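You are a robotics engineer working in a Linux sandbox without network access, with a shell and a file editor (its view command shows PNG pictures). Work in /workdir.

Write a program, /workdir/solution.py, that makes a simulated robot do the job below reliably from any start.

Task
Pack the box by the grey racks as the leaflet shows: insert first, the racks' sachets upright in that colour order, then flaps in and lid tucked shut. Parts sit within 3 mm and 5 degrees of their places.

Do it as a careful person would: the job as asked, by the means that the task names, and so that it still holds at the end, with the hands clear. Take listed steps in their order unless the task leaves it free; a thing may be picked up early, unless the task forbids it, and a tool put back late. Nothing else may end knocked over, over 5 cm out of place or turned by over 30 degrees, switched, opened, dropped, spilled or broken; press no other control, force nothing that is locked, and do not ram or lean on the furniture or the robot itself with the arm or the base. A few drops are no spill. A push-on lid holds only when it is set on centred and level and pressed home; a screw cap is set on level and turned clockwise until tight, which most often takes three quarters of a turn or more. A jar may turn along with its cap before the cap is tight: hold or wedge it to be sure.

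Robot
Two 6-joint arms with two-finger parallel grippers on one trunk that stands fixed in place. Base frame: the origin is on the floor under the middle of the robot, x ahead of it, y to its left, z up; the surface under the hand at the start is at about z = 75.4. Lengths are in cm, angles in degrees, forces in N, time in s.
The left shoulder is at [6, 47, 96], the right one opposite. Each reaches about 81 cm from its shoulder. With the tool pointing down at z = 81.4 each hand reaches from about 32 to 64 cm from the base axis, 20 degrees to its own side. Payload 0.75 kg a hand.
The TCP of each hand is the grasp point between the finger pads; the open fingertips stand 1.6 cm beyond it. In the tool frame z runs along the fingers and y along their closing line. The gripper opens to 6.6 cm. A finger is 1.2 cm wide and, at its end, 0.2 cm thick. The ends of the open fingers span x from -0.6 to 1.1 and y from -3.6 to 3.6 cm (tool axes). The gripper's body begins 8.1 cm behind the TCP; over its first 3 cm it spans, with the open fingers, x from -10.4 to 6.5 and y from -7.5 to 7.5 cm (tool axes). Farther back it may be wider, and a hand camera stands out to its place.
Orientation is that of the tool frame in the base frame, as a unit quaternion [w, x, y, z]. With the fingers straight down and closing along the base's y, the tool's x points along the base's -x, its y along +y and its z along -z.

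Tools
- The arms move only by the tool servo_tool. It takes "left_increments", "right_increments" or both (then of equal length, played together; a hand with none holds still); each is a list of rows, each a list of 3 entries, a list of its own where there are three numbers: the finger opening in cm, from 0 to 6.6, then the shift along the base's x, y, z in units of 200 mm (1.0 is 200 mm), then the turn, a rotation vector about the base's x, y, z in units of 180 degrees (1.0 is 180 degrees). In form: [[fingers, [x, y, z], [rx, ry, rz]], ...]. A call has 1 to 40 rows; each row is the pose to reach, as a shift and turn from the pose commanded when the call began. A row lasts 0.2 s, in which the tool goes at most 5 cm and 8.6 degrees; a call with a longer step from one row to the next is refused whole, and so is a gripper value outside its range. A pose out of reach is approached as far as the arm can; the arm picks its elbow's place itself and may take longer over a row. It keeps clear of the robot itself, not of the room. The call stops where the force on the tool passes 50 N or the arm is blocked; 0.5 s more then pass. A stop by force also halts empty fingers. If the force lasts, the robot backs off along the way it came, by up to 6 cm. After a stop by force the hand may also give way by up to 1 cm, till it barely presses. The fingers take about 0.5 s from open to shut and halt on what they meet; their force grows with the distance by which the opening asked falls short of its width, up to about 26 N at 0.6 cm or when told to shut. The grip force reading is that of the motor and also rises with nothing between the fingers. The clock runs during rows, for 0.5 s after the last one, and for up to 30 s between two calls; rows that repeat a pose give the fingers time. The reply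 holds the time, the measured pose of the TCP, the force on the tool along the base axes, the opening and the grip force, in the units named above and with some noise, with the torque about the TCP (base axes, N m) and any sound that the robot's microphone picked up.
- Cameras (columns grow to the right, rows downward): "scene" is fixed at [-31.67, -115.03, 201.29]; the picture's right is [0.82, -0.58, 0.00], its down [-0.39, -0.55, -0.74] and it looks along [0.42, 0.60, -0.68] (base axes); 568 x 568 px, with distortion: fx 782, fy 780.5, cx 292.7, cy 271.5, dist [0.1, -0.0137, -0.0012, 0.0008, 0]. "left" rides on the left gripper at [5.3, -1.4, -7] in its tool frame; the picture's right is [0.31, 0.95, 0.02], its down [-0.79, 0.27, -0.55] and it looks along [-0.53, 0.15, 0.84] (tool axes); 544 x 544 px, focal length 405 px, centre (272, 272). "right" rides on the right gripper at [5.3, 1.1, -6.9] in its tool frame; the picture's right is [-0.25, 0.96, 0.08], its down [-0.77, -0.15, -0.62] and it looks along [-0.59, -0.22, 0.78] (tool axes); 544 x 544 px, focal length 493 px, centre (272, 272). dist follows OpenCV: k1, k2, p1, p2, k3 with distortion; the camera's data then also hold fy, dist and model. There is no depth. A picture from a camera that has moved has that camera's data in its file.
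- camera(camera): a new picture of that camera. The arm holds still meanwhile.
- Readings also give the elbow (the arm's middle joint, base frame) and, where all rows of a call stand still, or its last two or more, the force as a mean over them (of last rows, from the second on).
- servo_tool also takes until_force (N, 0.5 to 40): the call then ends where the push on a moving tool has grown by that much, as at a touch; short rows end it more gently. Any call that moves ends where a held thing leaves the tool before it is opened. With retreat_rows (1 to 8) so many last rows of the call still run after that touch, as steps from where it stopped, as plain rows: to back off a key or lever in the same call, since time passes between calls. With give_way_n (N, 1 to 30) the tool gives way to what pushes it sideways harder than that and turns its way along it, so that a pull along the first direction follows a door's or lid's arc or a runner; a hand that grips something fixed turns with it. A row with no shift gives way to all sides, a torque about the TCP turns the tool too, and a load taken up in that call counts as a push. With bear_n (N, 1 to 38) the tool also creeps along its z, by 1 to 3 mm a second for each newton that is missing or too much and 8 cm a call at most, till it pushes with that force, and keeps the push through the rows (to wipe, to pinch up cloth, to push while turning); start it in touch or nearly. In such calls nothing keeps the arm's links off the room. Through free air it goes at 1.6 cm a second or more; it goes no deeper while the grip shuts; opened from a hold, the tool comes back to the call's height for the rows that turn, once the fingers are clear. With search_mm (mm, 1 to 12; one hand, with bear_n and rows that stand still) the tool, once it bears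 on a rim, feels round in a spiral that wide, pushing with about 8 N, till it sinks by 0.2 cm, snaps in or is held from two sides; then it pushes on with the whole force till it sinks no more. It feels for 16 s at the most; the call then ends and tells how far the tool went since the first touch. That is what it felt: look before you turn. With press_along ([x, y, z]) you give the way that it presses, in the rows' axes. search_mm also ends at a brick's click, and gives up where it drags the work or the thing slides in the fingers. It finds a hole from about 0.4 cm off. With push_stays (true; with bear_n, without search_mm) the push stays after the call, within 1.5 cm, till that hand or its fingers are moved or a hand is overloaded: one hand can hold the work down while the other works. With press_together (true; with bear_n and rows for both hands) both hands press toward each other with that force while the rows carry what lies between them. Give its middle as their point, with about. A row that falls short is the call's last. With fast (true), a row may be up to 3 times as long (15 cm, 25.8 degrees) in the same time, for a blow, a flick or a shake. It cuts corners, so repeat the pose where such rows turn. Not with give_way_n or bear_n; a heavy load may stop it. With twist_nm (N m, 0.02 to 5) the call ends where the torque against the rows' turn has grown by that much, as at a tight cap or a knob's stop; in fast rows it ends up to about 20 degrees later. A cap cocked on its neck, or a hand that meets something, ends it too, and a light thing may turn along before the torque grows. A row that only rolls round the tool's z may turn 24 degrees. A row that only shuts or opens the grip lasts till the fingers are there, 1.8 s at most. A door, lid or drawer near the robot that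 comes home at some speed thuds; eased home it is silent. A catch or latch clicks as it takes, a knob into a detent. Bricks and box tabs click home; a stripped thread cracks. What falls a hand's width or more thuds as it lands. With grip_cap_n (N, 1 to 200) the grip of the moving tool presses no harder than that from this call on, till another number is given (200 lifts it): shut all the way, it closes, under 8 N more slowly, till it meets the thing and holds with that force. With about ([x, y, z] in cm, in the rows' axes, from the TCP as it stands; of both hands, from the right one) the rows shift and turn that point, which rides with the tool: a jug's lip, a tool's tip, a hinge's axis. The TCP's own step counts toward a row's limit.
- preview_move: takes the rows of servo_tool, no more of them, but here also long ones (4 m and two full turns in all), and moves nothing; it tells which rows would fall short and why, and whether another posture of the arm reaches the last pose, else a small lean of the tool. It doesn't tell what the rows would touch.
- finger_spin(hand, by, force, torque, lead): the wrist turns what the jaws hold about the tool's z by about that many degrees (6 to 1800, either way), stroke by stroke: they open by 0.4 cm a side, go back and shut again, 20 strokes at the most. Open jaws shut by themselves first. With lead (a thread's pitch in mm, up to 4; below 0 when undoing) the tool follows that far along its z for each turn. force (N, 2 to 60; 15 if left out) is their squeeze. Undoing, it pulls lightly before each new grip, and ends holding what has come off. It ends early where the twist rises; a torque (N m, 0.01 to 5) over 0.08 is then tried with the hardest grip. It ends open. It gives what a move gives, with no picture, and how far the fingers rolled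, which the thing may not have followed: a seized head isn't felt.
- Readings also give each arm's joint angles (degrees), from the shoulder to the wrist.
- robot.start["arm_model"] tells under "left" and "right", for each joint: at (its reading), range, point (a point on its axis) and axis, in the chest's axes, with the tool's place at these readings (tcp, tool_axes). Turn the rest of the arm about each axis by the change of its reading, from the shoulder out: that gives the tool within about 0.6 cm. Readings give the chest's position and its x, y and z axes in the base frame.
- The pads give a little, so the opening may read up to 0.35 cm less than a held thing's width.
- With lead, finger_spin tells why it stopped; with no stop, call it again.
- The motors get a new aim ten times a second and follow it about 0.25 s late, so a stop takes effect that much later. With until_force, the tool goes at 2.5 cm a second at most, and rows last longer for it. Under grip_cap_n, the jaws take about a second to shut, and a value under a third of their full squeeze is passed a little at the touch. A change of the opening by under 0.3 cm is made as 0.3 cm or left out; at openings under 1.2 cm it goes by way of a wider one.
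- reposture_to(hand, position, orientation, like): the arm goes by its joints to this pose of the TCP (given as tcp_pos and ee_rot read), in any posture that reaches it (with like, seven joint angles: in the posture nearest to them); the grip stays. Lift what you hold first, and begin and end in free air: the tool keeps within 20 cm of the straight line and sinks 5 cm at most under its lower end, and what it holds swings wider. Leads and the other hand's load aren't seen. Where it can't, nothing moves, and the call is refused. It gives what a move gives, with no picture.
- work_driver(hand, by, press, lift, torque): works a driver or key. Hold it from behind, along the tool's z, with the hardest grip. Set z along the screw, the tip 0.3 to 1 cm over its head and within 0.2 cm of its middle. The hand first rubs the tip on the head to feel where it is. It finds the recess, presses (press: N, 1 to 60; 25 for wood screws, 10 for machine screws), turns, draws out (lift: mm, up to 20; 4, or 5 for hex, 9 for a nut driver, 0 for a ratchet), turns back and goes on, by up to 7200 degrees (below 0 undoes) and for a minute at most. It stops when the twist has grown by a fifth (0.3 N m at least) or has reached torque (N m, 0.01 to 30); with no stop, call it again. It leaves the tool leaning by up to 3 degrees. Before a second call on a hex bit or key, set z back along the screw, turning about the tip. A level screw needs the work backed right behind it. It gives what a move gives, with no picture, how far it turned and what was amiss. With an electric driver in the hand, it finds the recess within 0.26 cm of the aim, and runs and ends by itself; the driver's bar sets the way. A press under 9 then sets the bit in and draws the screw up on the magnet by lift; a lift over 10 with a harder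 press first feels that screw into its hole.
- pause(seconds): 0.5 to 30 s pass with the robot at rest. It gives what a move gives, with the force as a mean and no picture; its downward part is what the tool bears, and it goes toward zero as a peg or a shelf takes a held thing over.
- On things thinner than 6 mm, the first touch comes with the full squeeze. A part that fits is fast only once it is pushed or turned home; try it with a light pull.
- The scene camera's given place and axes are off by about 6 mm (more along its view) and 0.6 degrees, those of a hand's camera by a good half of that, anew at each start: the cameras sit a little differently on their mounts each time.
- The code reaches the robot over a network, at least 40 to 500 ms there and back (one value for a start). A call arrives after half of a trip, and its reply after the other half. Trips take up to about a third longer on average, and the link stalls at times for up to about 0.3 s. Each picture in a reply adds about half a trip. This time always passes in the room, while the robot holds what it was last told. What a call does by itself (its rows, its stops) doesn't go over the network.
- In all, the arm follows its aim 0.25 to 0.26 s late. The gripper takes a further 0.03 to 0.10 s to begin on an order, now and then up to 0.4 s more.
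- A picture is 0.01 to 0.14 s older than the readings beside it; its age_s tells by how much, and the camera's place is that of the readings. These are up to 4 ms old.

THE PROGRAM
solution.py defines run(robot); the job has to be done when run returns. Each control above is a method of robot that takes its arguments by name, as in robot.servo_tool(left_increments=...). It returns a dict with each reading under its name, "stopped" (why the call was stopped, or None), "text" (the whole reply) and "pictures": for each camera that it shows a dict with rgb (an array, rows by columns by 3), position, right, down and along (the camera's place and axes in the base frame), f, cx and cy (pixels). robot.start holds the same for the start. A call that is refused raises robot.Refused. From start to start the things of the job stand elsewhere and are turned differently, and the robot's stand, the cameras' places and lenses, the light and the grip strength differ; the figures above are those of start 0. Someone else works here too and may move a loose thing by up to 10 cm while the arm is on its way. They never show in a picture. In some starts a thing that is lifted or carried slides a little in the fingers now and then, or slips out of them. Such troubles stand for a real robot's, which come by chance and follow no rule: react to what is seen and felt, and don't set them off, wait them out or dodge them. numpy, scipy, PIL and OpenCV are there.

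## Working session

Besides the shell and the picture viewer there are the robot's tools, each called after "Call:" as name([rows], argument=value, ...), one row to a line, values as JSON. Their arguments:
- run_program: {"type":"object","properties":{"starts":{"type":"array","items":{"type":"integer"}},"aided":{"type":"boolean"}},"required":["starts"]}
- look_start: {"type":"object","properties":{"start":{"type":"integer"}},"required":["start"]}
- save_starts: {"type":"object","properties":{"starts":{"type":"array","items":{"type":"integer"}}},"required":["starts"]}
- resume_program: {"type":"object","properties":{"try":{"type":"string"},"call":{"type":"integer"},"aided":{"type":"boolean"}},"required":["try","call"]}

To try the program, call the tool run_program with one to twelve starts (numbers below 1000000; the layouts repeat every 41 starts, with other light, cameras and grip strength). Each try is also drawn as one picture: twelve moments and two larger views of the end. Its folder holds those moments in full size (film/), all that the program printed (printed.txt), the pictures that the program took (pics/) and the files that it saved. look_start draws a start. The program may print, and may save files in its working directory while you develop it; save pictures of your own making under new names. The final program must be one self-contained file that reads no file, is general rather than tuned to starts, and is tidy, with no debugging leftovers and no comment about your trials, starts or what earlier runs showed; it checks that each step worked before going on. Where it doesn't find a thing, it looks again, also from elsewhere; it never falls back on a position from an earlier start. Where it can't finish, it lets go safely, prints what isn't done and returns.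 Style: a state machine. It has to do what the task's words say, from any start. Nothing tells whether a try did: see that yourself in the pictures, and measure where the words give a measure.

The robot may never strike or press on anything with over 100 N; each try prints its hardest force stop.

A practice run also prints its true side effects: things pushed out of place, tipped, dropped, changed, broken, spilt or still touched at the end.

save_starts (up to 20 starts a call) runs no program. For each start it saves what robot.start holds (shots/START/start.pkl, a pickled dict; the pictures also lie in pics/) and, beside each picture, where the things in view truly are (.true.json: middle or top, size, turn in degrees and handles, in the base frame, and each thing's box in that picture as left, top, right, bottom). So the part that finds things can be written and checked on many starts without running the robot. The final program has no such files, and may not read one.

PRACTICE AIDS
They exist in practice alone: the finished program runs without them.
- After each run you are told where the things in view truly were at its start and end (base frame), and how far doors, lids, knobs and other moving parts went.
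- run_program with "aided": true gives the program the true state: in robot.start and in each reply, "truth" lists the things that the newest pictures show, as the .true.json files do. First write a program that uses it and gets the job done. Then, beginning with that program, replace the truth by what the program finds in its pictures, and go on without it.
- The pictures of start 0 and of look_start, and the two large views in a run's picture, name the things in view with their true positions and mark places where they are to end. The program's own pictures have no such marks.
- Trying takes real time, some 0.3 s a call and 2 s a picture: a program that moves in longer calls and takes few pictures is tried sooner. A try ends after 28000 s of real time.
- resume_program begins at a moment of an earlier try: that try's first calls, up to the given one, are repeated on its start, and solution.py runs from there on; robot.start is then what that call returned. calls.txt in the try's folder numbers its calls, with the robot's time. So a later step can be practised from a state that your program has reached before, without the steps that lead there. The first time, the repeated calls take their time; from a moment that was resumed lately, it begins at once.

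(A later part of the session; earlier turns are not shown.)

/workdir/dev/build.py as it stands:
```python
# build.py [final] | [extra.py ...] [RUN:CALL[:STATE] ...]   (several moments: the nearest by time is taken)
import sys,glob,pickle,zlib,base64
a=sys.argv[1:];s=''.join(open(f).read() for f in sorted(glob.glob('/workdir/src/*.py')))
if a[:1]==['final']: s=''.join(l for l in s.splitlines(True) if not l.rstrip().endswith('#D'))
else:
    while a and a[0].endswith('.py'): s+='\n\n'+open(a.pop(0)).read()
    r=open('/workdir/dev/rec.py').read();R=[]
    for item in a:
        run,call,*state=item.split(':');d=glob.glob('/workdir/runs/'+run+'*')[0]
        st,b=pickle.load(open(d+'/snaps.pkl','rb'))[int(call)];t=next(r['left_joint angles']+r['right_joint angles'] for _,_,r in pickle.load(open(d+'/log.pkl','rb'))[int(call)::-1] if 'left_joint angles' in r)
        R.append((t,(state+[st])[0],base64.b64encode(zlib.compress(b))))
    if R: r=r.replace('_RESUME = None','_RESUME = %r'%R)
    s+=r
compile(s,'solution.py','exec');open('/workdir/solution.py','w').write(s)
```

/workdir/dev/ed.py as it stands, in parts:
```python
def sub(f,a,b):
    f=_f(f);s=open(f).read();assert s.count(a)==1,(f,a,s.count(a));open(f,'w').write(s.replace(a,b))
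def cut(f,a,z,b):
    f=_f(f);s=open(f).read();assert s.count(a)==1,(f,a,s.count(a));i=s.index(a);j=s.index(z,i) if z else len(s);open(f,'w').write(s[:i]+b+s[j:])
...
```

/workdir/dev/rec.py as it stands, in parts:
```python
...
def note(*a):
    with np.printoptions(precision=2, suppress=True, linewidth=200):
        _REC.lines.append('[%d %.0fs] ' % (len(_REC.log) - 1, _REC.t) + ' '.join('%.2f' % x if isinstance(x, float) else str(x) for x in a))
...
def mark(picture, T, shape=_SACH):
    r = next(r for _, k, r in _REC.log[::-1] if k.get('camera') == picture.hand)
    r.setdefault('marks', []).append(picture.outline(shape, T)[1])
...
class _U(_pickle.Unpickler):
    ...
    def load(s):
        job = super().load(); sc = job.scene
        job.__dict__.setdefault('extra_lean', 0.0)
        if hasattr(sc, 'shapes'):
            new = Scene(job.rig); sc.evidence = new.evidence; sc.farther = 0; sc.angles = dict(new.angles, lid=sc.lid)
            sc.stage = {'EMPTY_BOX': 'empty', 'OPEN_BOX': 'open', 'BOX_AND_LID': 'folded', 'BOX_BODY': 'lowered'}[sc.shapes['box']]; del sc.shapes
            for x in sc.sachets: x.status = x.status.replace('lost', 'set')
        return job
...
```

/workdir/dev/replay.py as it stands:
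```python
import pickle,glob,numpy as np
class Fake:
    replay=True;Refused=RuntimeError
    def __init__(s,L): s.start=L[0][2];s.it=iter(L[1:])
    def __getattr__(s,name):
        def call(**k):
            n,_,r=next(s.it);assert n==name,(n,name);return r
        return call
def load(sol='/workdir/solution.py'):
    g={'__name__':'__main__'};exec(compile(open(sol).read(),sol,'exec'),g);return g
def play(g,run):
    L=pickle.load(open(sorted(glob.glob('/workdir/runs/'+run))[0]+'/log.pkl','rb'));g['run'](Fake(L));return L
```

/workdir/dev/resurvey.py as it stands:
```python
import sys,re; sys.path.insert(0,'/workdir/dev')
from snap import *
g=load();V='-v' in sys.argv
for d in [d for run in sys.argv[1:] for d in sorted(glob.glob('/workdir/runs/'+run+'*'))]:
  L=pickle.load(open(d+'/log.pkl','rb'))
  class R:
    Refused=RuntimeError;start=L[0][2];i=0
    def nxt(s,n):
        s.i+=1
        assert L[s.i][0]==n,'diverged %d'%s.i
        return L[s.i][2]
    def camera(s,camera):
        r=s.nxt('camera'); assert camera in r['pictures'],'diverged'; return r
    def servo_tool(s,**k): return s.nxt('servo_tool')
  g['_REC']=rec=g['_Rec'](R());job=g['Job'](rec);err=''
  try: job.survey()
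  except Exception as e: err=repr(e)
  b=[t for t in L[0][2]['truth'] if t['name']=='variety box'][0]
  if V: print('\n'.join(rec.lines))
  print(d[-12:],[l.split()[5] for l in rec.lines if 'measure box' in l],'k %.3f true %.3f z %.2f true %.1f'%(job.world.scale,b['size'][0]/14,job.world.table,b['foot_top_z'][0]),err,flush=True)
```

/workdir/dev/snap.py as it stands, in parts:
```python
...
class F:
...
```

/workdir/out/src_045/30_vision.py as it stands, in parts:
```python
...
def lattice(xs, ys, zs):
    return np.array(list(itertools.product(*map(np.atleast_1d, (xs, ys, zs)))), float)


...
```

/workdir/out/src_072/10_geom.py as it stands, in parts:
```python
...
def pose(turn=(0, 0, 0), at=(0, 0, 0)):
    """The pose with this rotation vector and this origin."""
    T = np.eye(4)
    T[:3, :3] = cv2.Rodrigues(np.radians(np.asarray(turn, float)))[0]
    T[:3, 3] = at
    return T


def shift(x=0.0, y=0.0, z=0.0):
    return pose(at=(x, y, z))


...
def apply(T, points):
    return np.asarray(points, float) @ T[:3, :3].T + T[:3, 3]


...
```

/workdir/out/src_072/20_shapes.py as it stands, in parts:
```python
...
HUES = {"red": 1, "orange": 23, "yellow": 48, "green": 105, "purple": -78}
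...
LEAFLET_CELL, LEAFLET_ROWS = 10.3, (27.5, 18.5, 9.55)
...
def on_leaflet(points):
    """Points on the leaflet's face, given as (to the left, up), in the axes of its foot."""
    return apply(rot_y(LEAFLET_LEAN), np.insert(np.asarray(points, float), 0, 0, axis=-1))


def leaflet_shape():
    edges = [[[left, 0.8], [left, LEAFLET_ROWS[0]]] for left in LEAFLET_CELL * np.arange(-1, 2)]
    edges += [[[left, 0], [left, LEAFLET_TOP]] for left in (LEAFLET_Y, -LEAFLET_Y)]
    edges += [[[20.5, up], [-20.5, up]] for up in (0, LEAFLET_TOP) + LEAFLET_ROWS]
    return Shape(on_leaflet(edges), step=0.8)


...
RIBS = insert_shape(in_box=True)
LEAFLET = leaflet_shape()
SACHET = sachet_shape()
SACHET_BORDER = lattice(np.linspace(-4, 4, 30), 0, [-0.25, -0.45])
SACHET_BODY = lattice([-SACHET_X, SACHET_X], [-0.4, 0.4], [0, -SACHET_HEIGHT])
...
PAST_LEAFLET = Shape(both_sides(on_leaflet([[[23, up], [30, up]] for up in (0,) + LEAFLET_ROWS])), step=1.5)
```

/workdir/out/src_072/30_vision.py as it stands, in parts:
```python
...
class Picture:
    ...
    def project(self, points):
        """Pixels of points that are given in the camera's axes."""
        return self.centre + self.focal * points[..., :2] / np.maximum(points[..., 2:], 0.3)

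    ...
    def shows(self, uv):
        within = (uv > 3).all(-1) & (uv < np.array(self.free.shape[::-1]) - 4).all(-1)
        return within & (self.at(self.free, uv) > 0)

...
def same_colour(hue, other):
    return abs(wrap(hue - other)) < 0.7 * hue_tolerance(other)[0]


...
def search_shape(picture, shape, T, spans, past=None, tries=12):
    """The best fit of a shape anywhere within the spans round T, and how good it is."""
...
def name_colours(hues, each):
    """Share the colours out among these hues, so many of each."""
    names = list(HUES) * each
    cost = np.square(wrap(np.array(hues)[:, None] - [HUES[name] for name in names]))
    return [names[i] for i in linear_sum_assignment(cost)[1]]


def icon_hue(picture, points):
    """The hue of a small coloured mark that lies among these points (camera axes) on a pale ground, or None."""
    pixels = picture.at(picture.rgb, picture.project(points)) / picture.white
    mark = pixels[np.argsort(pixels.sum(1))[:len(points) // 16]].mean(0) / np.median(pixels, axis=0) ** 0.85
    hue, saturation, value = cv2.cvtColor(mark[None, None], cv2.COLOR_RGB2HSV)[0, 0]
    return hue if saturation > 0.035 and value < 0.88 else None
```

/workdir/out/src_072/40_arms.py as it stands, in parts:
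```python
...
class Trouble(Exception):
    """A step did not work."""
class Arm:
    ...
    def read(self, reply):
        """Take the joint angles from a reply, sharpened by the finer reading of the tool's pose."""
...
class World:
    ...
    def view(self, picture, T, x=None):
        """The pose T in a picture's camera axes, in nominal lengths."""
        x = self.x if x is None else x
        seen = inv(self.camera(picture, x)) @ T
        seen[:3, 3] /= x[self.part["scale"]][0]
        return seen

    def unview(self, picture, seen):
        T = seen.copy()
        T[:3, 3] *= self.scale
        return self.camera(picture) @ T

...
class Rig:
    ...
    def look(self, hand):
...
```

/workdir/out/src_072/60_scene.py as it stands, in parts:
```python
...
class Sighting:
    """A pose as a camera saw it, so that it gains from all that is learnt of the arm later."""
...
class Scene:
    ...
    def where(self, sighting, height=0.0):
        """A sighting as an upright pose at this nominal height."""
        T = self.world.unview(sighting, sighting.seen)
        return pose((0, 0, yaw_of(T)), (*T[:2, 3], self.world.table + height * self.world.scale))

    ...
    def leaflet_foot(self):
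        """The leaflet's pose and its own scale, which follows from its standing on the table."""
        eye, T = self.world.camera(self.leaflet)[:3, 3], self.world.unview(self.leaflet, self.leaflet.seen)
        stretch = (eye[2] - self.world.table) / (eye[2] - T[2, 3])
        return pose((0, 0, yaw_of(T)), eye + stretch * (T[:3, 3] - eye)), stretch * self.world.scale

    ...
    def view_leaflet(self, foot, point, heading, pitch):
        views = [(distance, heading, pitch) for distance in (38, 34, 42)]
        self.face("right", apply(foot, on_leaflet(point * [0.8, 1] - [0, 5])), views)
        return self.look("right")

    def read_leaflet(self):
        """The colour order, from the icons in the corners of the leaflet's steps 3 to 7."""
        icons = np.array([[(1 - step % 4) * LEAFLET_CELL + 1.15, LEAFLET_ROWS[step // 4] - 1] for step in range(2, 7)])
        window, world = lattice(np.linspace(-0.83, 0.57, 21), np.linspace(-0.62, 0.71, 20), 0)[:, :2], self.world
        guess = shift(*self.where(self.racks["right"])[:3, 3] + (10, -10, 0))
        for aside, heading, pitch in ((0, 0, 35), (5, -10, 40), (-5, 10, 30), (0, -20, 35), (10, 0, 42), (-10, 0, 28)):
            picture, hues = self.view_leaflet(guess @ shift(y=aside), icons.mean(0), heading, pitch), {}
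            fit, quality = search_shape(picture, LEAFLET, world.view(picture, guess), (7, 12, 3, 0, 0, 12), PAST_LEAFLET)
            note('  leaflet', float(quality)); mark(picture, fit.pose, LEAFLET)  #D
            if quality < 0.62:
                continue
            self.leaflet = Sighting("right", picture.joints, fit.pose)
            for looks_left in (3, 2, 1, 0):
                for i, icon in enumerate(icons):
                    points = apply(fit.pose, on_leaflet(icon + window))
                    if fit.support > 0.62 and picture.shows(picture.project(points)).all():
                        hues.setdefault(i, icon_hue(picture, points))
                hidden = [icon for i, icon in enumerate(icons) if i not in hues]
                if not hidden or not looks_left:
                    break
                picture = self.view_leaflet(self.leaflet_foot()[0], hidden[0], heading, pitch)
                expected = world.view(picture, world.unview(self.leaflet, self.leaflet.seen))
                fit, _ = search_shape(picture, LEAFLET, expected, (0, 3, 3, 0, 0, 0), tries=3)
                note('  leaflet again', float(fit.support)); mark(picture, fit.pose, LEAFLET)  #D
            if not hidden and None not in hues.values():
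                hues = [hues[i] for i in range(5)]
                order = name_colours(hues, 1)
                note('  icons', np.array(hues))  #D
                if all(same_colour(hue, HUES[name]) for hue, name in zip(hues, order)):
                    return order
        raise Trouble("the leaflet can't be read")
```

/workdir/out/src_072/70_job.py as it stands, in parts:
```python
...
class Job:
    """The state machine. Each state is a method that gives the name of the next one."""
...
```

```bash
cd /workdir/dev && cat > leafchk.py <<'EOF'
from snap import *
import re
from multiprocessing import Pool
g=load()
globals().update({k:v for k,v in g.items() if not k.startswith('__')})
def one(d):
    try: L=pickle.load(open(d+'/log.pkl','rb'))
    except Exception: return ''
    calls=[(int(m[1]),bool(m[2])) for m in re.finditer(r'\[(\d+) \d+s\]   leaflet (again)?',open(d+'/notes.txt').read())][:6]
    t=next(t for _,_,r in L for t in r.get('truth',[]) if t['name']=='leaflet');ty=t['centre'][1];out=d[-3:]
    f=F(L);g['_REC']=g['_Rec'](f);job=Job(g['_REC']);sc=job.scene;w=job.world
    rack=min((t for _,_,r in L[:12] for t in r.get('truth',[]) if t['name']=='sachet rack'),key=lambda t:t['centre'][1])['centre']
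    guess=shift(rack[0]+10,rack[1]-10,75.2);C=dict(calls)
    for i in range(1,calls[-1][0]+1):
        n,k,r=L[i]
        if n=='servo_tool':
            for a in job.rig.arms.values(): a.read(r)
        elif n=='camera' and (i in C or job.rig.arms[k['camera']].mount is None):
            f.reply=r;p=sc.look(k['camera'])
            if i not in C: continue
            if not C[i]:
                fit,q=search_shape(p,LEAFLET,w.view(p,guess),(7,12,3,0,0,12),PAST_LEAFLET);S=Sighting('right',p.joints,fit.pose);out+=' |'
            else: fit,q=search_shape(p,LEAFLET,w.view(p,w.unview(S,S.seen)),(0,13,3,0,0,0),PAST_LEAFLET,6)
            e=w.unview(p,fit.pose)[1,3]-ty
            out+=' %d'%(100*q)+('(%+.0f)'%e)*bool(abs(e)>3)
    return out
print(*Pool(2).map(one,[d for r in sys.argv[1:] for d in sorted(glob.glob('/workdir/runs/'+r+'*'))]),sep=';  ')
EOF
time python3 leafchk.py 066 067 068 069 071 072
```

```text
multiprocessing.pool.RemoteTraceback: 
"""
Traceback (most recent call last):
  File "/workdir/dev/leafchk.py", line 14, in one
    for i in range(1,calls[-1][0]+1):
                     ~~~~~^^^^
IndexError: list index out of range
"""

The above exception was the direct cause of the following exception:

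Traceback (most recent call last):
  File "/workdir/dev/leafchk.py", line 27, in <module>
    print(*Pool(2).map(one,[d for r in sys.argv[1:] for d in sorted(glob.glob('/workdir/runs/'+r+'*'))]),sep=';  ')
           ~~~~~~~~~~~^^^^^^^^^^^^^^^^^^^^^^^^^^^^^^^^^^^^^^^^^^^^^^^^^^^^^^^^^^^^^^^^^^^^^^^^^^^^^^^^^^
IndexError: list index out of range

real	0m26.017s
user	0m42.605s
sys	0m3.707s
```

```bash
cd /workdir/dev && sed -i "s/^    t=next(t for _,_,r in L for/    if not calls: return ''\n&/; s/^print(\*Pool(2).map(one,\(.*\)),sep/print(*filter(None,Pool(2).map(one,\1)),sep/" leafchk.py && time python3 leafchk.py 06 071 072 2>&1 | tail -5
```

```text
205 | 77 66;  206 | 74 63 72;  207 | 73 75 69;  208 | 76 70;  209 | 75 65;  210 | 77(-3) 71 74(-3);  211 | 80 74;  212 | 76 74;  213 | 76 71 69;  214 | 77 71 74;  215 | 75 61(-11) 76;  216 | 78 71;  217 | 77 59(-9);  218 | 80 48(-12) | 80 64;  219 | 76 65 72;  220 | 76 71 64;  221 | 74 77 77;  222 | 78 65 70;  223 | 78 71 71;  224 | 75 75 73;  225 | 77 68 73;  226 | 76 72;  227 | 75 54(-7) 74;  228 | 75 66(-11) 68;  229 | 77 69 73;  230 | 73 73 65;  231 | 78 63;  232 | 79 76(+4);  233 | 76 74 72;  234 | 79 71(-11);  235 | 75 66 76(-3);  236 | 79 71;  237 | 56(+29) 45(+20) 50(+18);  238 | 75 68 66 | 77 66 77;  239 | 77 67;  240 | 77 71;  233 | 77 73 73;  235 | 75 67 77(-3);  237 | 74 72 67(-3);  239 | 78 67;  241 | 77 68 73;  242 | 79 67 76;  243 | 75 71 | 71 71;  244 | 74 70;  250 | 80 76;  258 | 79 70 74;  259 | 78 49 | 77 64(-13) | 79 73(-4);  261 | 78 75 72;  246 | 80 74;  247 | 75 66 78;  248 | 71 68;  249 | 76 70;  251 | 77(-4) 67 73(-4);  252 | 77 74;  253 | 79 71;  254 | 74 67 73;  255 | 75 73;  256 | 69(-10) 67 73;  291 | 74 66 74 | 75 67 | 74;  299 | 77 66;  247 | 75 65 78;  298 | 77 71 69;  300 | 80 42(-13) 43(-13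) 43(-13) | 77;  301 | 77 72;  302 | 75 73 66;  303 | 75 71;  304 | 76 65 71(-3);  305 | 77 69;  306 | 70 67;  307 | 75 69;  308 | 74 69 | 74 70 62 | 74;  309 | 77 60(+4);  310 | 76 70 72;  311 | 78 68 74;  312 | 77 71(-11) 71;  313 | 81 68;  314 | 77 72(+4) 74(-4);  315 | 73 62 59 60 | 74 72;  316 | 80 73;  317 | 72 68 73(-3);  318 | 77 71;  319 | 57(+31) 60(+21) 51(+18);  320 | 75 66 72;  321 | 77 66
real	1m2.500s
user	1m50.503s
sys	0m6.427s
```

```bash
cd /workdir/dev && python3 - <<'EOF'
s=open('leafchk.py').read()
a=s.index('    rack=min(');b=s.index('    guess=')
s=s[:a]+"    rack=[float(v) for v in re.findall(r'rack right \\S+ \\[ *(\\S+) +(\\S+)',open(d+'/notes.txt').read().split('leaflet')[0])[-1]]\n"+s[b:]
a=s.index('            if not C[i]:');b=s.index('    return out')
s=s[:a]+'''            if C[i]: continue
            fit,q=search_shape(p,LEAFLET,w.view(p,guess),(7,12,3,0,0,12),PAST_LEAFLET)
            R=[search_shape(p,LEAFLET,fit.pose@shift(y=c*LEAFLET_CELL),(0,1,0,0,0,0),PAST_LEAFLET,2) for c in (-1,0,1)]
            E=[abs(w.unview(p,f_.pose)[1,3]-ty) for f_,_ in R];j=int(np.argmin(E));Q=[x[1] for x in R]
            out+=' %d>%d'%(100*Q[j],100*max(Q[:j]+Q[j+1:]))+'!'*(j!=1)
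'''+s[b:]
open('leafchk.py','w').write(s)
EOF
python3 leafchk.py 06 071 072 2>&1 | tail -5
```

```text
205 77>71;  206 74>72;  207 73>68;  208 76>69;  209 75>69;  210 77>73;  211 79>70;  212 77>70;  213 76>72;  214 75>70;  215 75>71;  216 78>69;  217 76>71;  218 77>72 80>71;  219 76>68;  220 76>70;  221 76>68;  222 76>71;  223 65>62;  224 75>70;  225 77>72;  226 76>71;  227 75>69;  228 75>68;  229 77>71;  230 73>68;  231 78>71;  232 76>72;  233 76>71;  234 78>72;  235 73>72;  236 79>71;  237 75>73;  238 75>69! 77>68;  239 78>72;  240 77>69;  233 76>70;  235 74>70;  237 74>73;  239 77>73;  241 77>71;  242 78>72;  243 71>67 71>69;  244 74>70;  250 80>76;  258 77>70;  259 77>72 76>68 79>73;  261 78>68;  246 79>73;  247 74>72;  248 70>70;  249 76>72;  251 77>75;  252 76>71;  253 79>73;  254 72>66;  255 75>70;  256 74>70;  291 74>69 73>68 72>67;  299 77>69;  247 75>72;  298 77>71;  300 78>72 65>71;  301 77>73;  302 73>63;  303 73>72;  304 76>72;  305 77>69;  306 69>67;  307 74>71;  308 72>68 74>67 74>68;  309 77>72;  310 73>72;  311 78>72;  312 77>70;  313 65>64;  314 74>68;  315 74>71! 75>70;  316 80>70;  317 71>69;  318 77>68;  319 76>72;  320 75>70;  321 66>62
```

```bash
cd /workdir && python3 - <<'EOF'
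exec(open('dev/ed.py').read())
cut(60,'    def read_leaflet(self):',None,'''    def read_leaflet(self):
        """The colour order, from the icons in the corners of the leaflet's steps 3 to 7."""
        world, guess = self.world, shift(*self.where(self.racks["right"])[:3, 3] + (10, -10, 0))
        for aside, heading, pitch in ((0, 0, 35), (5, -10, 40), (-5, 10, 30), (0, -20, 35), (10, 0, 42), (-10, 0, 28)):
            picture, hues = self.view_leaflet(guess @ shift(y=aside), ICONS.mean(0), heading, pitch), {}
            fit, quality = search_leaflet(picture, world.view(picture, guess))
            note('  leaflet', float(quality)); mark(picture, fit.pose, LEAFLET)  #D
            if quality < 0.62:
                continue
            self.leaflet = Sighting("right", picture.joints, fit.pose)
            for looks_left in (3, 2, 1, 0):
                if fit.support > 0.62:
                    hues = icon_hues(picture, fit.pose) | hues
                hidden = [icon for i, icon in enumerate(ICONS) if i not in hues]
                if not hidden or not looks_left or None in hues.values():
                    break
                picture = self.view_leaflet(self.leaflet_foot()[0], hidden[0], heading, pitch)
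                expected = world.view(picture, world.unview(self.leaflet, self.leaflet.seen))
                fit, _ = search_shape(picture, LEAFLET, expected, (0, 3, 3, 0, 0, 0), tries=3)
                note('  leaflet again', float(fit.support)); mark(picture, fit.pose, LEAFLET)  #D
            if not hidden and None not in hues.values():
                hues = [hues[i] for i in range(5)]
                order = name_colours(hues, 1)
                note('  icons', np.array(hues))  #D
                if all(same_colour(hue, HUES[name]) for hue, name in zip(hues, order)):
                    return order
        raise Trouble("the leaflet can't be read")
''')
s=open('src/30_vision.py').read().rstrip('\n')+'''


def icon_hues(picture, leaflet):
    """The hue of each of the leaflet's icons that is in view, by its number."""
    window = lattice(np.linspace(-0.83, 0.57, 21), np.linspace(-0.62, 0.71, 20), 0)[:, :2]
    places = [apply(leaflet, on_leaflet(icon + window)) for icon in ICONS]
    return {i: icon_hue(picture, points) for i, points in enumerate(places) if picture.shows(picture.project(points)).all()}


def search_leaflet(picture, T):
    """The leaflet's fit and how good it is. Its columns look alike, so the icons have a say in counting them."""
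    fit, quality = search_shape(picture, LEAFLET, T, (7, 12, 3, 0, 0, 12), PAST_LEAFLET)
    others = [search_shape(picture, LEAFLET, fit.pose @ shift(y=aside), (0, 1, 0, 0, 0, 0), PAST_LEAFLET, 2)
              for aside in (LEAFLET_CELL, -LEAFLET_CELL)]
    return max((fit, quality), *others,
               key=lambda found: found[1] - 0.08 * list(icon_hues(picture, found[0].pose).values()).count(None))
'''
open('src/30_vision.py','w').write(s)
sub(20,'LEAFLET = leaflet_shape()\n','LEAFLET = leaflet_shape()\nICONS = np.array([[(1 - step % 4) * LEAFLET_CELL + 1.15, LEAFLET_ROWS[step // 4] - 1] for step in range(2, 7)])\n')
s=open('dev/leafchk.py').read()
a=s.index('            fit,q=search_shape');b=s.index('    return out')
s=s[:a]+'''            fit,q=search_leaflet(p,w.view(p,guess));H=icon_hues(p,fit.pose);e=w.unview(p,fit.pose)[1,3]-ty
            R=[search_shape(p,LEAFLET,fit.pose@shift(y=c*LEAFLET_CELL),(0,1,0,0,0,0),PAST_LEAFLET,2) for c in (-1,1)]
            m=q-.08*list(H.values()).count(None)-max(x-.08*list(icon_hues(p,f_.pose).values()).count(None) for f_,x in R)
            wrong=[i for i,h in H.items() if h is None or not same_colour(h,list(HUES.values())[i])]
            out+=' %d'%(100*m)+('(%+.0f q%.2f)'%(e,q))*bool(abs(e)>5)+str(wrong)*bool(wrong)
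'''+s[b:]
open('dev/leafchk.py','w').write(s)
EOF
grep -n "^HUES" src/*.py; python3 dev/lint.py; python3 dev/build.py; cd dev; python3 leafchk.py 06 071 072 2>&1 | tail -5
```

```text
src/20_shapes.py:14:HUES = {"red": 1, "orange": 23, "yellow": 48, "green": 105, "purple": -78}
[] 2279
205 5[0, 3];  206 2[0, 3];  207 8[2, 3];  208 7[0, 2, 3];  209 6[0, 2, 3];  210 5[0, 3];  211 10[0, 1, 3];  212 6[0, 1, 3];  213 4[0, 3];  214 7[0, 3];  215 3[0, 3];  216 9[0, 3];  217 5[0, 2, 3];  218 7[0, 2, 3] 8[0, 2, 3];  219 7[0, 3];  220 5[0, 3];  221 8[2, 3];  222 4[0, 3];  223 17[0, 2, 3];  224 4[0, 3];  225 5[0, 3];  226 4[0, 3];  227 7[0, 2, 3];  228 7[0, 3];  229 6[0, 3];  230 5[2, 3];  231 6[0, 2, 3];  232 14[0, 3];  233 8[0, 3];  234 7[0, 2, 3];  235 1[0, 3];  236 12[0, 2, 3];  237 1[0, 3];  238 6[0, 3] 8[0, 3];  239 5[0, 2, 3];  240 8[0, 2, 3];  233 8[0, 3];  235 4[0, 3];  237 3[0, 3];  239 4[0, 2, 3];  241 5[0, 3];  242 6[0, 3];  243 7[0, 2, 3] 2[0, 2, 3];  244 3[0, 2, 3];  250 10[0, 2, 3];  258 8[0, 2, 3];  259 6[0, 2, 3] 8[0, 2, 3] 5[0, 3];  261 9[0, 3];  246 5[0, 1, 3];  247 2[0, 3];  248 5[0, 2, 3];  249 3[0, 2, 3];  251 2[0, 3];  252 6[0, 1, 3];  253 5[0, 3];  254 5[0, 3];  255 5[0, 3];  256 10[0, 3];  291 5[0, 3] 7[0, 2, 3] 7[0, 3];  299 16[0, 2, 3];  247 2[0, 3];  298 5[0, 3];  300 7[0, 3] 6[0, 1, 2, 3];  301 4[0, 2, 3];  302 11[0, 3];  303 4[0, 2, 3];  304 4[0, 3];  305 8[0, 2, 3];  306 2[0, 2, 3];  307 5[0, 3];  308 5[0, 3] 6[0, 3] 6[0, 3];  309 4[0, 2, 3];  310 1[0, 3];  311 6[0, 3];  312 6[2, 3];  313 16[0, 2, 3];  314 9[0, 3];  315 3[0, 3] 4[0, 3];  316 10[0, 2, 3];  317 2[3];  318 8[0, 2, 3];  319 4[0, 3];  320 4[0, 3];  321 14[0, 2, 3]
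```

```bash
cd /workdir/dev && sed -i 's/list(HUES.values())\[i\]/[23,48,105,1,-78][i]/' leafchk.py && python3 leafchk.py 06 071 072 2>&1 | tr ';' '\n' | grep -E '\[|\(' ; python3 resurvey.py 072 | cut -c1-170; cd .. && cat src/30_vision.py | grep -v '#D$'
```

```text
072_start310 ['0.85', '0.88', '0.88', '0.85'] k 0.972 true 0.971 z 74.46 true 74.4 
072_start311 ['0.85', '0.87', 'FAIL', '0.83', '0.87'] k 0.989 true 0.993 z 75.64 true 75.7 
072_start312 ['0.87', '0.89', '0.88', '0.86'] k 0.979 true 0.979 z 75.55 true 75.8 
072_start313 ['0.87', '0.87', '0.87', '0.90'] k 1.000 true 1.007 z 74.81 true 74.6 
072_start314 ['0.82', '0.86', 'FAIL', '0.86', '0.87'] k 1.004 true 1.014 z 74.70 true 74.1 
072_start315 [] k 1.000 true 0.971 z 75.20 true 75.0 Trouble('the right hand has no room for a view')
072_start316 ['0.86', '0.86', '0.84', 'FAIL', '0.81'] k 0.998 true 1.007 z 74.69 true 74.5 
072_start317 ['0.83', 'FAIL', '0.80', '0.82', '0.88'] k 1.013 true 1.014 z 75.16 true 74.8 
072_start318 ['0.83', 'FAIL', '0.79', '0.82', '0.88'] k 1.017 true 1.036 z 74.70 true 74.3 
072_start319 ['0.86', '0.86', '0.86', '0.87'] k 0.999 true 1.007 z 74.65 true 74.3 
072_start320 ['FAIL', '0.81', '0.83', '0.86', '0.89'] k 0.985 true 0.986 z 75.15 true 75.5 
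072_start321 ['0.87', '0.85', '0.86', '0.85'] k 0.966 true 0.971 z 75.80 true 75.6 

# ---------------------------------------------------------------- pictures

class Picture:
    """A hand camera's picture, with the joint readings at which it was taken."""

    def __init__(self, raw, hand, joints):
        self.hand, self.joints = hand, joints
        self.rgb = cv2.GaussianBlur(np.asarray(raw["rgb"], np.float32), (0, 0), 0.8)
        self.log = np.log(self.rgb + 60)
        self.focal = raw["f"]
        self.centre = np.array([raw["cx"], raw["cy"]]) - 0.5
        self.free = np.ones(self.rgb.shape[:2], np.uint8)

    def project(self, points):
        """Pixels of points that are given in the camera's axes."""
        return self.centre + self.focal * points[..., :2] / np.maximum(points[..., 2:], 0.3)

    def cover(self, points, margin=6):
        """Ignore what lies behind the convex body with these corners."""
        hull = cv2.convexHull(np.rint(self.project(points)).astype(np.int32))
        cv2.fillConvexPoly(self.free, hull, 0)
        cv2.polylines(self.free, [hull], True, 0, 2 * margin)

    def without(self, *bodies):
        picture = copy.copy(self)
        picture.free = self.free.copy()
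        for points in bodies:
            picture.cover(points)
        return picture

    def at(self, image, uv):
        rows, columns = self.free.shape
        return image[np.rint(uv[..., 1]).astype(int).clip(0, rows - 1),
                     np.rint(uv[..., 0]).astype(int).clip(0, columns - 1)]

    def shows(self, uv):
        within = (uv > 3).all(-1) & (uv < np.array(self.free.shape[::-1]) - 4).all(-1)
        return within & (self.at(self.free, uv) > 0)

    def outline(self, shape, T):
        """Which of a shape's edge points are in view, their pixels and their normals."""
        points = apply(T, shape.points)
        uv = self.project(points)
        seen = self.shows(uv) & (points[:, 2] > 1)
        seen[seen] = ~shape.hides(shape.points[seen], inv(T)[:3, 3])
        tangent = unit(self.project(apply(T, (shape.points + 0.01 * shape.along)[seen])) - uv[seen])
        return seen, uv[seen], tangent[:, ::-1] * [1, -1]

    def edges_near(self, uv, normal, reach, length, darker=False):
        """Offsets and weights of the edges that cross each normal within reach."""
        steps = np.arange(-reach - 2.0, reach + 3)
        line = uv[:, None] + normal[:, None] * steps[:, None]
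        profile = 0
        for aside in np.linspace(-length, length, 5):
            grid = (line + aside * (normal[:, ::-1] * [-1, 1])[:, None]).astype(np.float32)
            profile = profile + cv2.remap(self.log, grid, None, cv2.INTER_LINEAR, borderMode=cv2.BORDER_REPLICATE) / 5
        change = profile[:, 2:] - profile[:, :-2]
        strength = norm(change) / np.sqrt(3)
        if darker:
            strength *= change.sum(-1) < 0
        before, here, after = strength[:, :-2], strength[:, 1:-1], strength[:, 2:]
        peak = (here > before) & (here >= after) & self.shows(line[:, 2:-2])
        offset = steps[2:-2] + peak * 0.5 * (before - after) / np.minimum(before - 2 * here + after, -1e-6)
        return offset, peak * here ** 3 / (here ** 3 + 0.025 ** 3) * (1 + 4 * np.minimum(here, 0.25))

    @cached_property
    def lines(self):
        """For each of eight directions, how clearly an edge that runs that way passes near each pixel."""
        dx, dy = (cv2.Sobel(self.log, -1, *order, scale=0.25) for order in ((1, 0), (0, 1)))
        maps = []
        for angle in np.arange(8) * np.pi / 8:
            c, s = float(np.cos(angle)), float(np.sin(angle))
            end = np.rint([5 * c, 5 * s]).astype(int)
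            kernel = cv2.line(np.zeros((11, 11), np.float32), (5 - end).tolist(), (5 + end).tolist(), 1)
            across = norm(cv2.filter2D(c * dy - s * dx, -1, kernel / kernel.sum()))
            along = cv2.filter2D(norm(c * dx + s * dy), -1, kernel / kernel.sum())
            clear = np.maximum(across - 1.5 * along, 0) * self.free
            near = cv2.dilate(clear / (clear + 0.03), cv2.getStructuringElement(cv2.MORPH_ELLIPSE, (9, 9)))
            maps.append(cv2.GaussianBlur(near, (0, 0), 3))
        return np.stack(maps, -1)

    @cached_property
    def white(self):
        """The colour of the picture's lighter half."""
        pixels = self.rgb[self.free > 0][::7]
        return np.median(pixels[pixels.sum(1) >= np.median(pixels.sum(1))], axis=0)

    @cached_property
    def hsv(self):
        return cv2.cvtColor(self.rgb / self.white, cv2.COLOR_RGB2HSV)

    @cached_property
    def vivid(self):
        _, saturation, value = cv2.split(self.hsv)
        return ramp(saturation, 0.15, 0.45) * ramp(saturation * value, 0.05, 0.15) * self.free

    @cached_property
    def dark(self):
        return ramp(self.hsv[..., 2], 0.6, 0.4) * (1 - self.vivid) * self.free

    def tone(self, hue, T):
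        """How strongly each pixel has the very colour of the sachet at T, whatever its brightness."""
        chroma = np.log(self.rgb / self.white + 0.05)
        chroma -= chroma.mean(2, keepdims=True)
        uv = self.project(apply(T, SACHET_BORDER))
        own = np.float32(unit(self.at(self.tint(hue), uv) @ self.at(chroma, uv)))
        return np.maximum(chroma @ own - 1.5 * norm(np.cross(chroma, own)), 0)

    def tint(self, hue):
        return self.vivid * ramp(np.abs(wrap(self.hsv[..., 0] - hue)), *hue_tolerance(hue))


def ramp(x, zero, one):
    return np.clip((x - zero) / (one - zero), 0, 1)


def same_colour(hue, other):
    return abs(wrap(hue - other)) < 0.7 * hue_tolerance(other)[0]


def hue_tolerance(hue):
    """Red, orange and yellow lie close together; green and purple have room."""
    return (22, 9) if abs(wrap(hue - 25)) < 50 else (45, 22)


@dataclass
class Fit:
    pose: np.ndarray      # of the shape, in the camera's axes
    change: np.ndarray    # shift and turn from the expected pose, in the shape's axes
    cov: np.ndarray
    support: float        # the share of the visible outline that lies on edges
    count: int            # the number of visible outline points


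def nudged(T, change):
    return T @ pose(change[3:], change[:3])


def difference(A, B):
    """The change that nudges A into B."""
    step = inv(A) @ B
    return np.r_[step[:3, 3], turn_of(step)]


def fit_shape(picture, shape, expected, cov, widths=(8, 5, 3, 2, 1.2), start=None, darker=False):
    """Pull a shape's outline onto the picture's edges, narrowing the catch width (pixels) in steps."""
    change = np.zeros(6) if start is None else difference(expected, start)
    prior = np.linalg.inv(cov)
    for width in widths:
        seen, uv, normal = picture.outline(shape, nudged(expected, change))
        if len(uv) < 12:
            return Fit(expected, np.zeros(6), cov, 0.0, len(uv))
        offset, weight = picture.edges_near(uv, normal, int(3 * width + 2), min(3 + width, 8), darker)
        slopes = [picture.project(apply(nudged(expected, change + d), shape.points[seen])) - uv
                  for d in 1e-3 * np.eye(6)]
        J = (np.array(slopes) * normal).sum(-1).T / 1e-3
        step = np.zeros(6)
        for _ in range(8):
            pull = weight * np.exp(-0.5 * ((offset - (J @ step)[:, None]) / width) ** 2)
            total = pull.sum(1) + 1e-9
            trust = total / (total + 0.15)
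            weighted = J.T * trust / (2 * width) ** 2
            info = weighted @ J + prior
            step = np.linalg.solve(info, weighted @ ((pull * offset).sum(1) / total) - prior @ change)
        change = change + step
    return Fit(nudged(expected, change), change, np.linalg.inv(info), trust.mean(), len(uv))


def spread(*sigmas):
    return np.diag(np.square(np.array(sigmas, float)))


def camera_on_hand(picture, given, opening):
    """The camera's true pose in tool axes, from where the fingers show in its picture, or None."""
    shape = finger_shape(opening)
    seen, _, normal = picture.outline(shape, inv(given))
    offsets = np.array(list(itertools.product(np.arange(-1.35, 1.4, 0.15), repeat=3)))
    uv = picture.project(apply(inv(given), shape.points[seen] + offsets[:, None]))
    grey = picture.log.mean(2)
    contrast = picture.at(grey, uv - 5 * normal) - picture.at(grey, uv + 5 * normal)
    start = inv(given) @ shift(*offsets[contrast.clip(-0.3, 0.3).mean(1).argmax()])
    about_camera = np.array([difference(inv(given), inv(moved(given, d[:3], d[3:]))) for d in 0.01 * np.eye(6)]).T
    cov = about_camera @ spread(30, 30, 38, 22, 22, 22) @ about_camera.T
    fit = fit_shape(picture, shape, inv(given), cov, (5, 3, 2, 1, 1), start, darker=True)
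    return inv(fit.pose) if fit.support > 0.7 else None


def scan(score, T, spans, step, turn_step):
    """Score all poses on a grid round T. Gives their changes from T and their scores, the best first."""
    ticks = [np.linspace(-span, span, 2 * int(np.ceil(span / size)) + 1)
             for span, size in zip(spans, [step] * 3 + [turn_step] * 3)]
    shifts, turns = (np.array(list(itertools.product(*part))) for part in (ticks[:3], ticks[3:]))
    offsets = (shifts @ T[:3, :3].T)[:, None]
    scores = np.array([score(T @ pose(turn), offsets) for turn in turns])
    turn, place = np.unravel_index(np.argsort(-scores, axis=None)[:3000], scores.shape)
    return np.hstack([shifts[place], turns[turn]]), scores[turn, place]


def line_score(picture, shape, unseen):
    """A score for scan: how well a shape's edges lie on the picture's lines."""
    def score(T, offsets):
        chosen = np.flatnonzero(~shape.hides(shape.points, inv(T)[:3, 3]))
        chosen = chosen[::1 + len(chosen) // 90]
        points = apply(T, shape.points[chosen]) + offsets
        uv = picture.project(points)
        run = picture.project(points + 0.1 * shape.along[chosen] @ T[:3, :3].T) - uv
        direction = np.rint(np.arctan2(run[..., 1], run[..., 0]) * 8 / np.pi).astype(int) % 8
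        found = np.take_along_axis(picture.at(picture.lines, uv), direction[..., None], -1)[..., 0]
        return np.where(picture.shows(uv), found, unseen).mean(1)
    return score


def search_shape(picture, shape, T, spans, past=None, tries=12):
    """The best fit of a shape anywhere within the spans round T, and how good it is."""
    there = line_score(picture, shape, 0.25)
    beyond = line_score(picture, past, 0.3) if past else lambda T, offsets: np.zeros(len(offsets))
    changes, _ = scan(lambda *where: there(*where) - 0.3 * beyond(*where), T, spans, 0.8, 6)
    found = []
    while len(changes) and len(found) < tries:
        fit = fit_shape(picture, shape, nudged(T, changes[0]), spread(1, 1, 1.2, 3, 3, 4), (6, 4, 3, 2, 1.2))
        in_view = fit.count / np.sum(~shape.hides(shape.points, inv(fit.pose)[:3, 3]))
        found.append((fit.support - 0.25 * (1 - in_view) - 0.15 * beyond(fit.pose, np.zeros((1, 1, 3)))[0], fit))
        apart = changes - changes[0]
        changes = changes[(norm(apart[:, :3]) > 0.9 + 0.15 * len(found)) | (np.abs(wrap(apart[:, 5])) > 15)]
    quality, fit = max(found, key=lambda item: item[0])
    return fit, quality


def edge_support(picture, shape, T, width=2.0):
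    """The share of a shape's visible outline that lies on edges, as it stands."""
    _, uv, normal = picture.outline(shape, T)
    if len(uv) < 8:
        return 0.0
    offset, weight = picture.edges_near(uv, normal, int(3 * width), 6)
    total = (weight * np.exp(-0.5 * (offset / width) ** 2)).max(1)
    return np.mean(total / (total + 0.5))


def patch_score(picture, probes):
    """A score for scan: the weighted means of images at sets of points."""
    def score(T, offsets):
        total = 0
        for image, points, weight in probes:
            uv = picture.project(apply(T, points) + offsets)
            total = total + weight * (picture.at(image, uv) * picture.shows(uv)).mean(1)
        return total
    return score


def search_rack(picture, T, spans, slots=range(5)):
    """A rack: coloured sachets in these slots between dark blocks, on a light table."""
    tops = lattice(np.linspace(-3, 3, 4), RACK_PITCH * (2 - np.array(slots)), 6.4)
    body = np.vstack([lattice([-2, 0, 2], RACK_PITCH * np.arange(-1.5, 2), 2.9), lattice(-3.3, np.arange(-7, 8, 2), 0.5)])
    around = np.vstack([lattice(-5.2, np.arange(-7, 8, 2), 0), lattice([-3, 0, 3], [-9.3, 9.3], 0),
                        lattice(8, RACK_PITCH * np.arange(-1.5, 2), 0)])
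    score = patch_score(picture, [(cv2.dilate(picture.vivid, np.ones((5, 5))), tops, 0.4), (picture.dark, body, 0.3),
                                  (ramp(picture.hsv[..., 2], 0.4, 0.6) * (1 - picture.vivid), around, 0.3)])
    changes, scores = scan(score, T, spans, 0.6, 5)
    return nudged(T, changes[0]), scores[0]


def search_sachet(picture, hue, T, spans):
    """A sachet's pose near T and how clear it is, from the upper half of its coloured border."""
    sides = [(lattice(np.linspace(-4.4, 4.4, 23), 0, 0), (1, 0, 0), (0, 0, 1))]
    sides += [(lattice(end * SACHET_X, 0, -np.arange(0.3, 3.2, 0.3)), (0, 0, 1), (end, 0, 0)) for end in (1, -1)]
    tint, spans = picture.tint(hue), np.array(spans, float)
    for step, turn_step, margin in ((0.3, 4, 0.3), (0.08, 1, 0.14)):
        inner, outer = [], []
        for points, along, out in sides:
            across = unit(np.cross(along, points - inv(T)[:3, 3]))
            across *= np.sign(across @ out)[:, None]
            inner.append(points - margin * np.array(out))
            outer.append(points + margin * (np.array(out) + across * (1 - across @ out)[:, None]))
        image = cv2.GaussianBlur(tint, (0, 0), 0.3 * margin * picture.focal / norm(T[:3, 3]))
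        score = patch_score(picture, [(image, np.vstack(inner), 1), (image, np.vstack(outer), -0.8)])
        changes, scores = scan(score, T, spans, step, turn_step)
        T, spans = nudged(T, changes[0]), np.minimum(spans, [0.32] * 3 + [3] * 3)
    return T, scores[0]


def fit_sachet(picture, hue, expected, cov, start):
    """Fit a sachet's outline to those edges alone at which its colour ends."""
    toned = copy.copy(picture)
    toned.log = np.dstack([picture.tone(hue, start) * (-0.3 if inv(start)[1, 3] > 0 else 0.3)] * 3)
    return fit_shape(toned, SACHET, expected, cov, (12, 8, 5, 3, 2.5), start, darker=True)


def top_edge(picture, hue, T):
    """How far to the side of T a sachet's top edge lies, seen edge-on from above, and how clear it is."""
    image = cv2.GaussianBlur(picture.tint(hue), (0, 0), 0.05 * picture.focal / norm(T[:3, 3]))
    xs = np.linspace(-3.6, 4.2, 40)
    score = patch_score(picture, [(image, lattice(xs, [-0.06, 0.06], -0.2), 1), (image, lattice(xs, [-0.3, 0.3], -0.2), -0.7)])
    changes, scores = scan(score, T @ shift(y=-0.6), (0, 1.25, 0, 0, 0, 3), 0.02, 1)
    return changes[0][1] - 0.6, scores[0]


def side_edges(picture, hue, T):
    """How far along its length from T a sachet lies, by the upper part of its two ends; None if that isn't clear."""
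    image, ends = picture.tone(hue, T), []
    full = np.percentile(picture.at(image, picture.project(apply(T, SACHET_BORDER))), 75)
    image = np.sqrt(np.clip(image / (full + 1e-3), 0, 1))
    for end in (1, -1):
        inner, outer = (lattice(end * (SACHET_X + side * np.array([0.05, 0.1, 0.15])), 0, np.linspace(-1, -0.1, 10))
                        for side in (-1, 1))
        changes, scores = scan(patch_score(picture, [(image, inner, 1), (image, outer, -1)]), T, (0.56, 0, 0, 0, 0, 0), 0.02, 1)
        if scores[0] > 0.15:
            ends.append(changes[0][0])
    return np.mean(ends) if len(ends) == 2 and np.ptp(ends) < 0.4 else None


def hue_at(picture, points):
    """The mean hue of the coloured ones among these points (camera axes), and how coloured they are."""
    uv = picture.project(points)
    hue, saturation, value = picture.at(picture.hsv, uv).T
    mean = np.mean(picture.shows(uv) * saturation ** 3 * np.minimum(value, 0.5) * np.exp(1j * np.radians(hue)))
    return np.degrees(np.angle(mean)), abs(mean)


def name_colours(hues, each):
    """Share the colours out among these hues, so many of each."""
    names = list(HUES) * each
    cost = np.square(wrap(np.array(hues)[:, None] - [HUES[name] for name in names]))
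    return [names[i] for i in linear_sum_assignment(cost)[1]]


def icon_hue(picture, points):
    """The hue of a small coloured mark that lies among these points (camera axes) on a pale ground, or None."""
    pixels = picture.at(picture.rgb, picture.project(points)) / picture.white
    mark = pixels[np.argsort(pixels.sum(1))[:len(points) // 16]].mean(0) / np.median(pixels, axis=0) ** 0.85
    hue, saturation, value = cv2.cvtColor(mark[None, None], cv2.COLOR_RGB2HSV)[0, 0]
    return hue if saturation > 0.035 and value < 0.88 else None


def icon_hues(picture, leaflet):
    """The hue of each of the leaflet's icons that is in view, by its number."""
    window = lattice(np.linspace(-0.83, 0.57, 21), np.linspace(-0.62, 0.71, 20), 0)[:, :2]
    places = [apply(leaflet, on_leaflet(icon + window)) for icon in ICONS]
    return {i: icon_hue(picture, points) for i, points in enumerate(places) if picture.shows(picture.project(points)).all()}


def search_leaflet(picture, T):
    """The leaflet's fit and how good it is. Its columns look alike, so the icons have a say in counting them."""
    fit, quality = search_shape(picture, LEAFLET, T, (7, 12, 3, 0, 0, 12), PAST_LEAFLET)
    others = [search_shape(picture, LEAFLET, fit.pose @ shift(y=aside), (0, 1, 0, 0, 0, 0), PAST_LEAFLET, 2)
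              for aside in (LEAFLET_CELL, -LEAFLET_CELL)]
    return max((fit, quality), *others,
               key=lambda found: found[1] - 0.08 * list(icon_hues(picture, found[0].pose).values()).count(None))
```

```bash
cd /workdir && python3 dev/lint.py && python3 dev/build.py final && cp -r src out/src_073 && cp solution.py out/final_073.py && grep -n -E "#D|note\(|mark\(|truth|open\(|pickle" solution.py; python3 -c "import solution; print(solution.run)"; rm -rf __pycache__; wc solution.py; grep -n "#" solution.py | cut -c1-150 | sed -n 1,40p | awk -F'#' '{print $2}' | head -40
```

```text
[] 2279
<function run at 0x7f018da616c0>
  2278  13657 115820 solution.py
 ---------------------------------------------------------------- geometry
 A pose is a 4 x 4 matrix. Lengths are in cm and angles in degrees.
 ---------------------------------------------------------------- the things' shapes
 Sizes are nominal: the common scale of box, insert, racks and sachets is measured.
 Box axes: origin in the middle of its foot, x toward the lid's hinge, y to the left.
 Two convex pieces of a finger, from its gripping face outward (tool axes).
 Where the repeating edges of insert and leaflet would go on, had they been counted wrongly.
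 ---------------------------------------------------------------- pictures
 of the shape, in the camera's axes
 shift and turn from the expected pose, in the shape's axes
 the share of the visible outline that lies on edges
 the number of visible outline points
 ---------------------------------------------------------------- the robot
 ---------------------------------------------------------------- keeping clear
 What moves is a set of balls (x, y, z, radius); what stands is a list of rounded blocks.
 along which the two hands work against each other
 ---------------------------------------------------------------- the scene
 then "held", "set" and "packed", or "lost"
 of its top edge from where it belongs, along and across the slot
 views are varied by this distance after trouble
 of the box; then "open", "folded" and "lowered"
 -- what is in the way
 -- looking
 until then the arms are so little known that a fair fit may be a wrong one
 ---------------------------------------------------------------- the job
 by the first word of a state, else six
 each hand's aim along the slots, learnt from where its sachets land
 sets how high on the finger the tuck flap's edge is caught, learnt from try to try
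 of each state since the last part was packed
 that far over, it may be its neighbour's edge
 until the fingers find it
 the flap's edge stands on the rim
```

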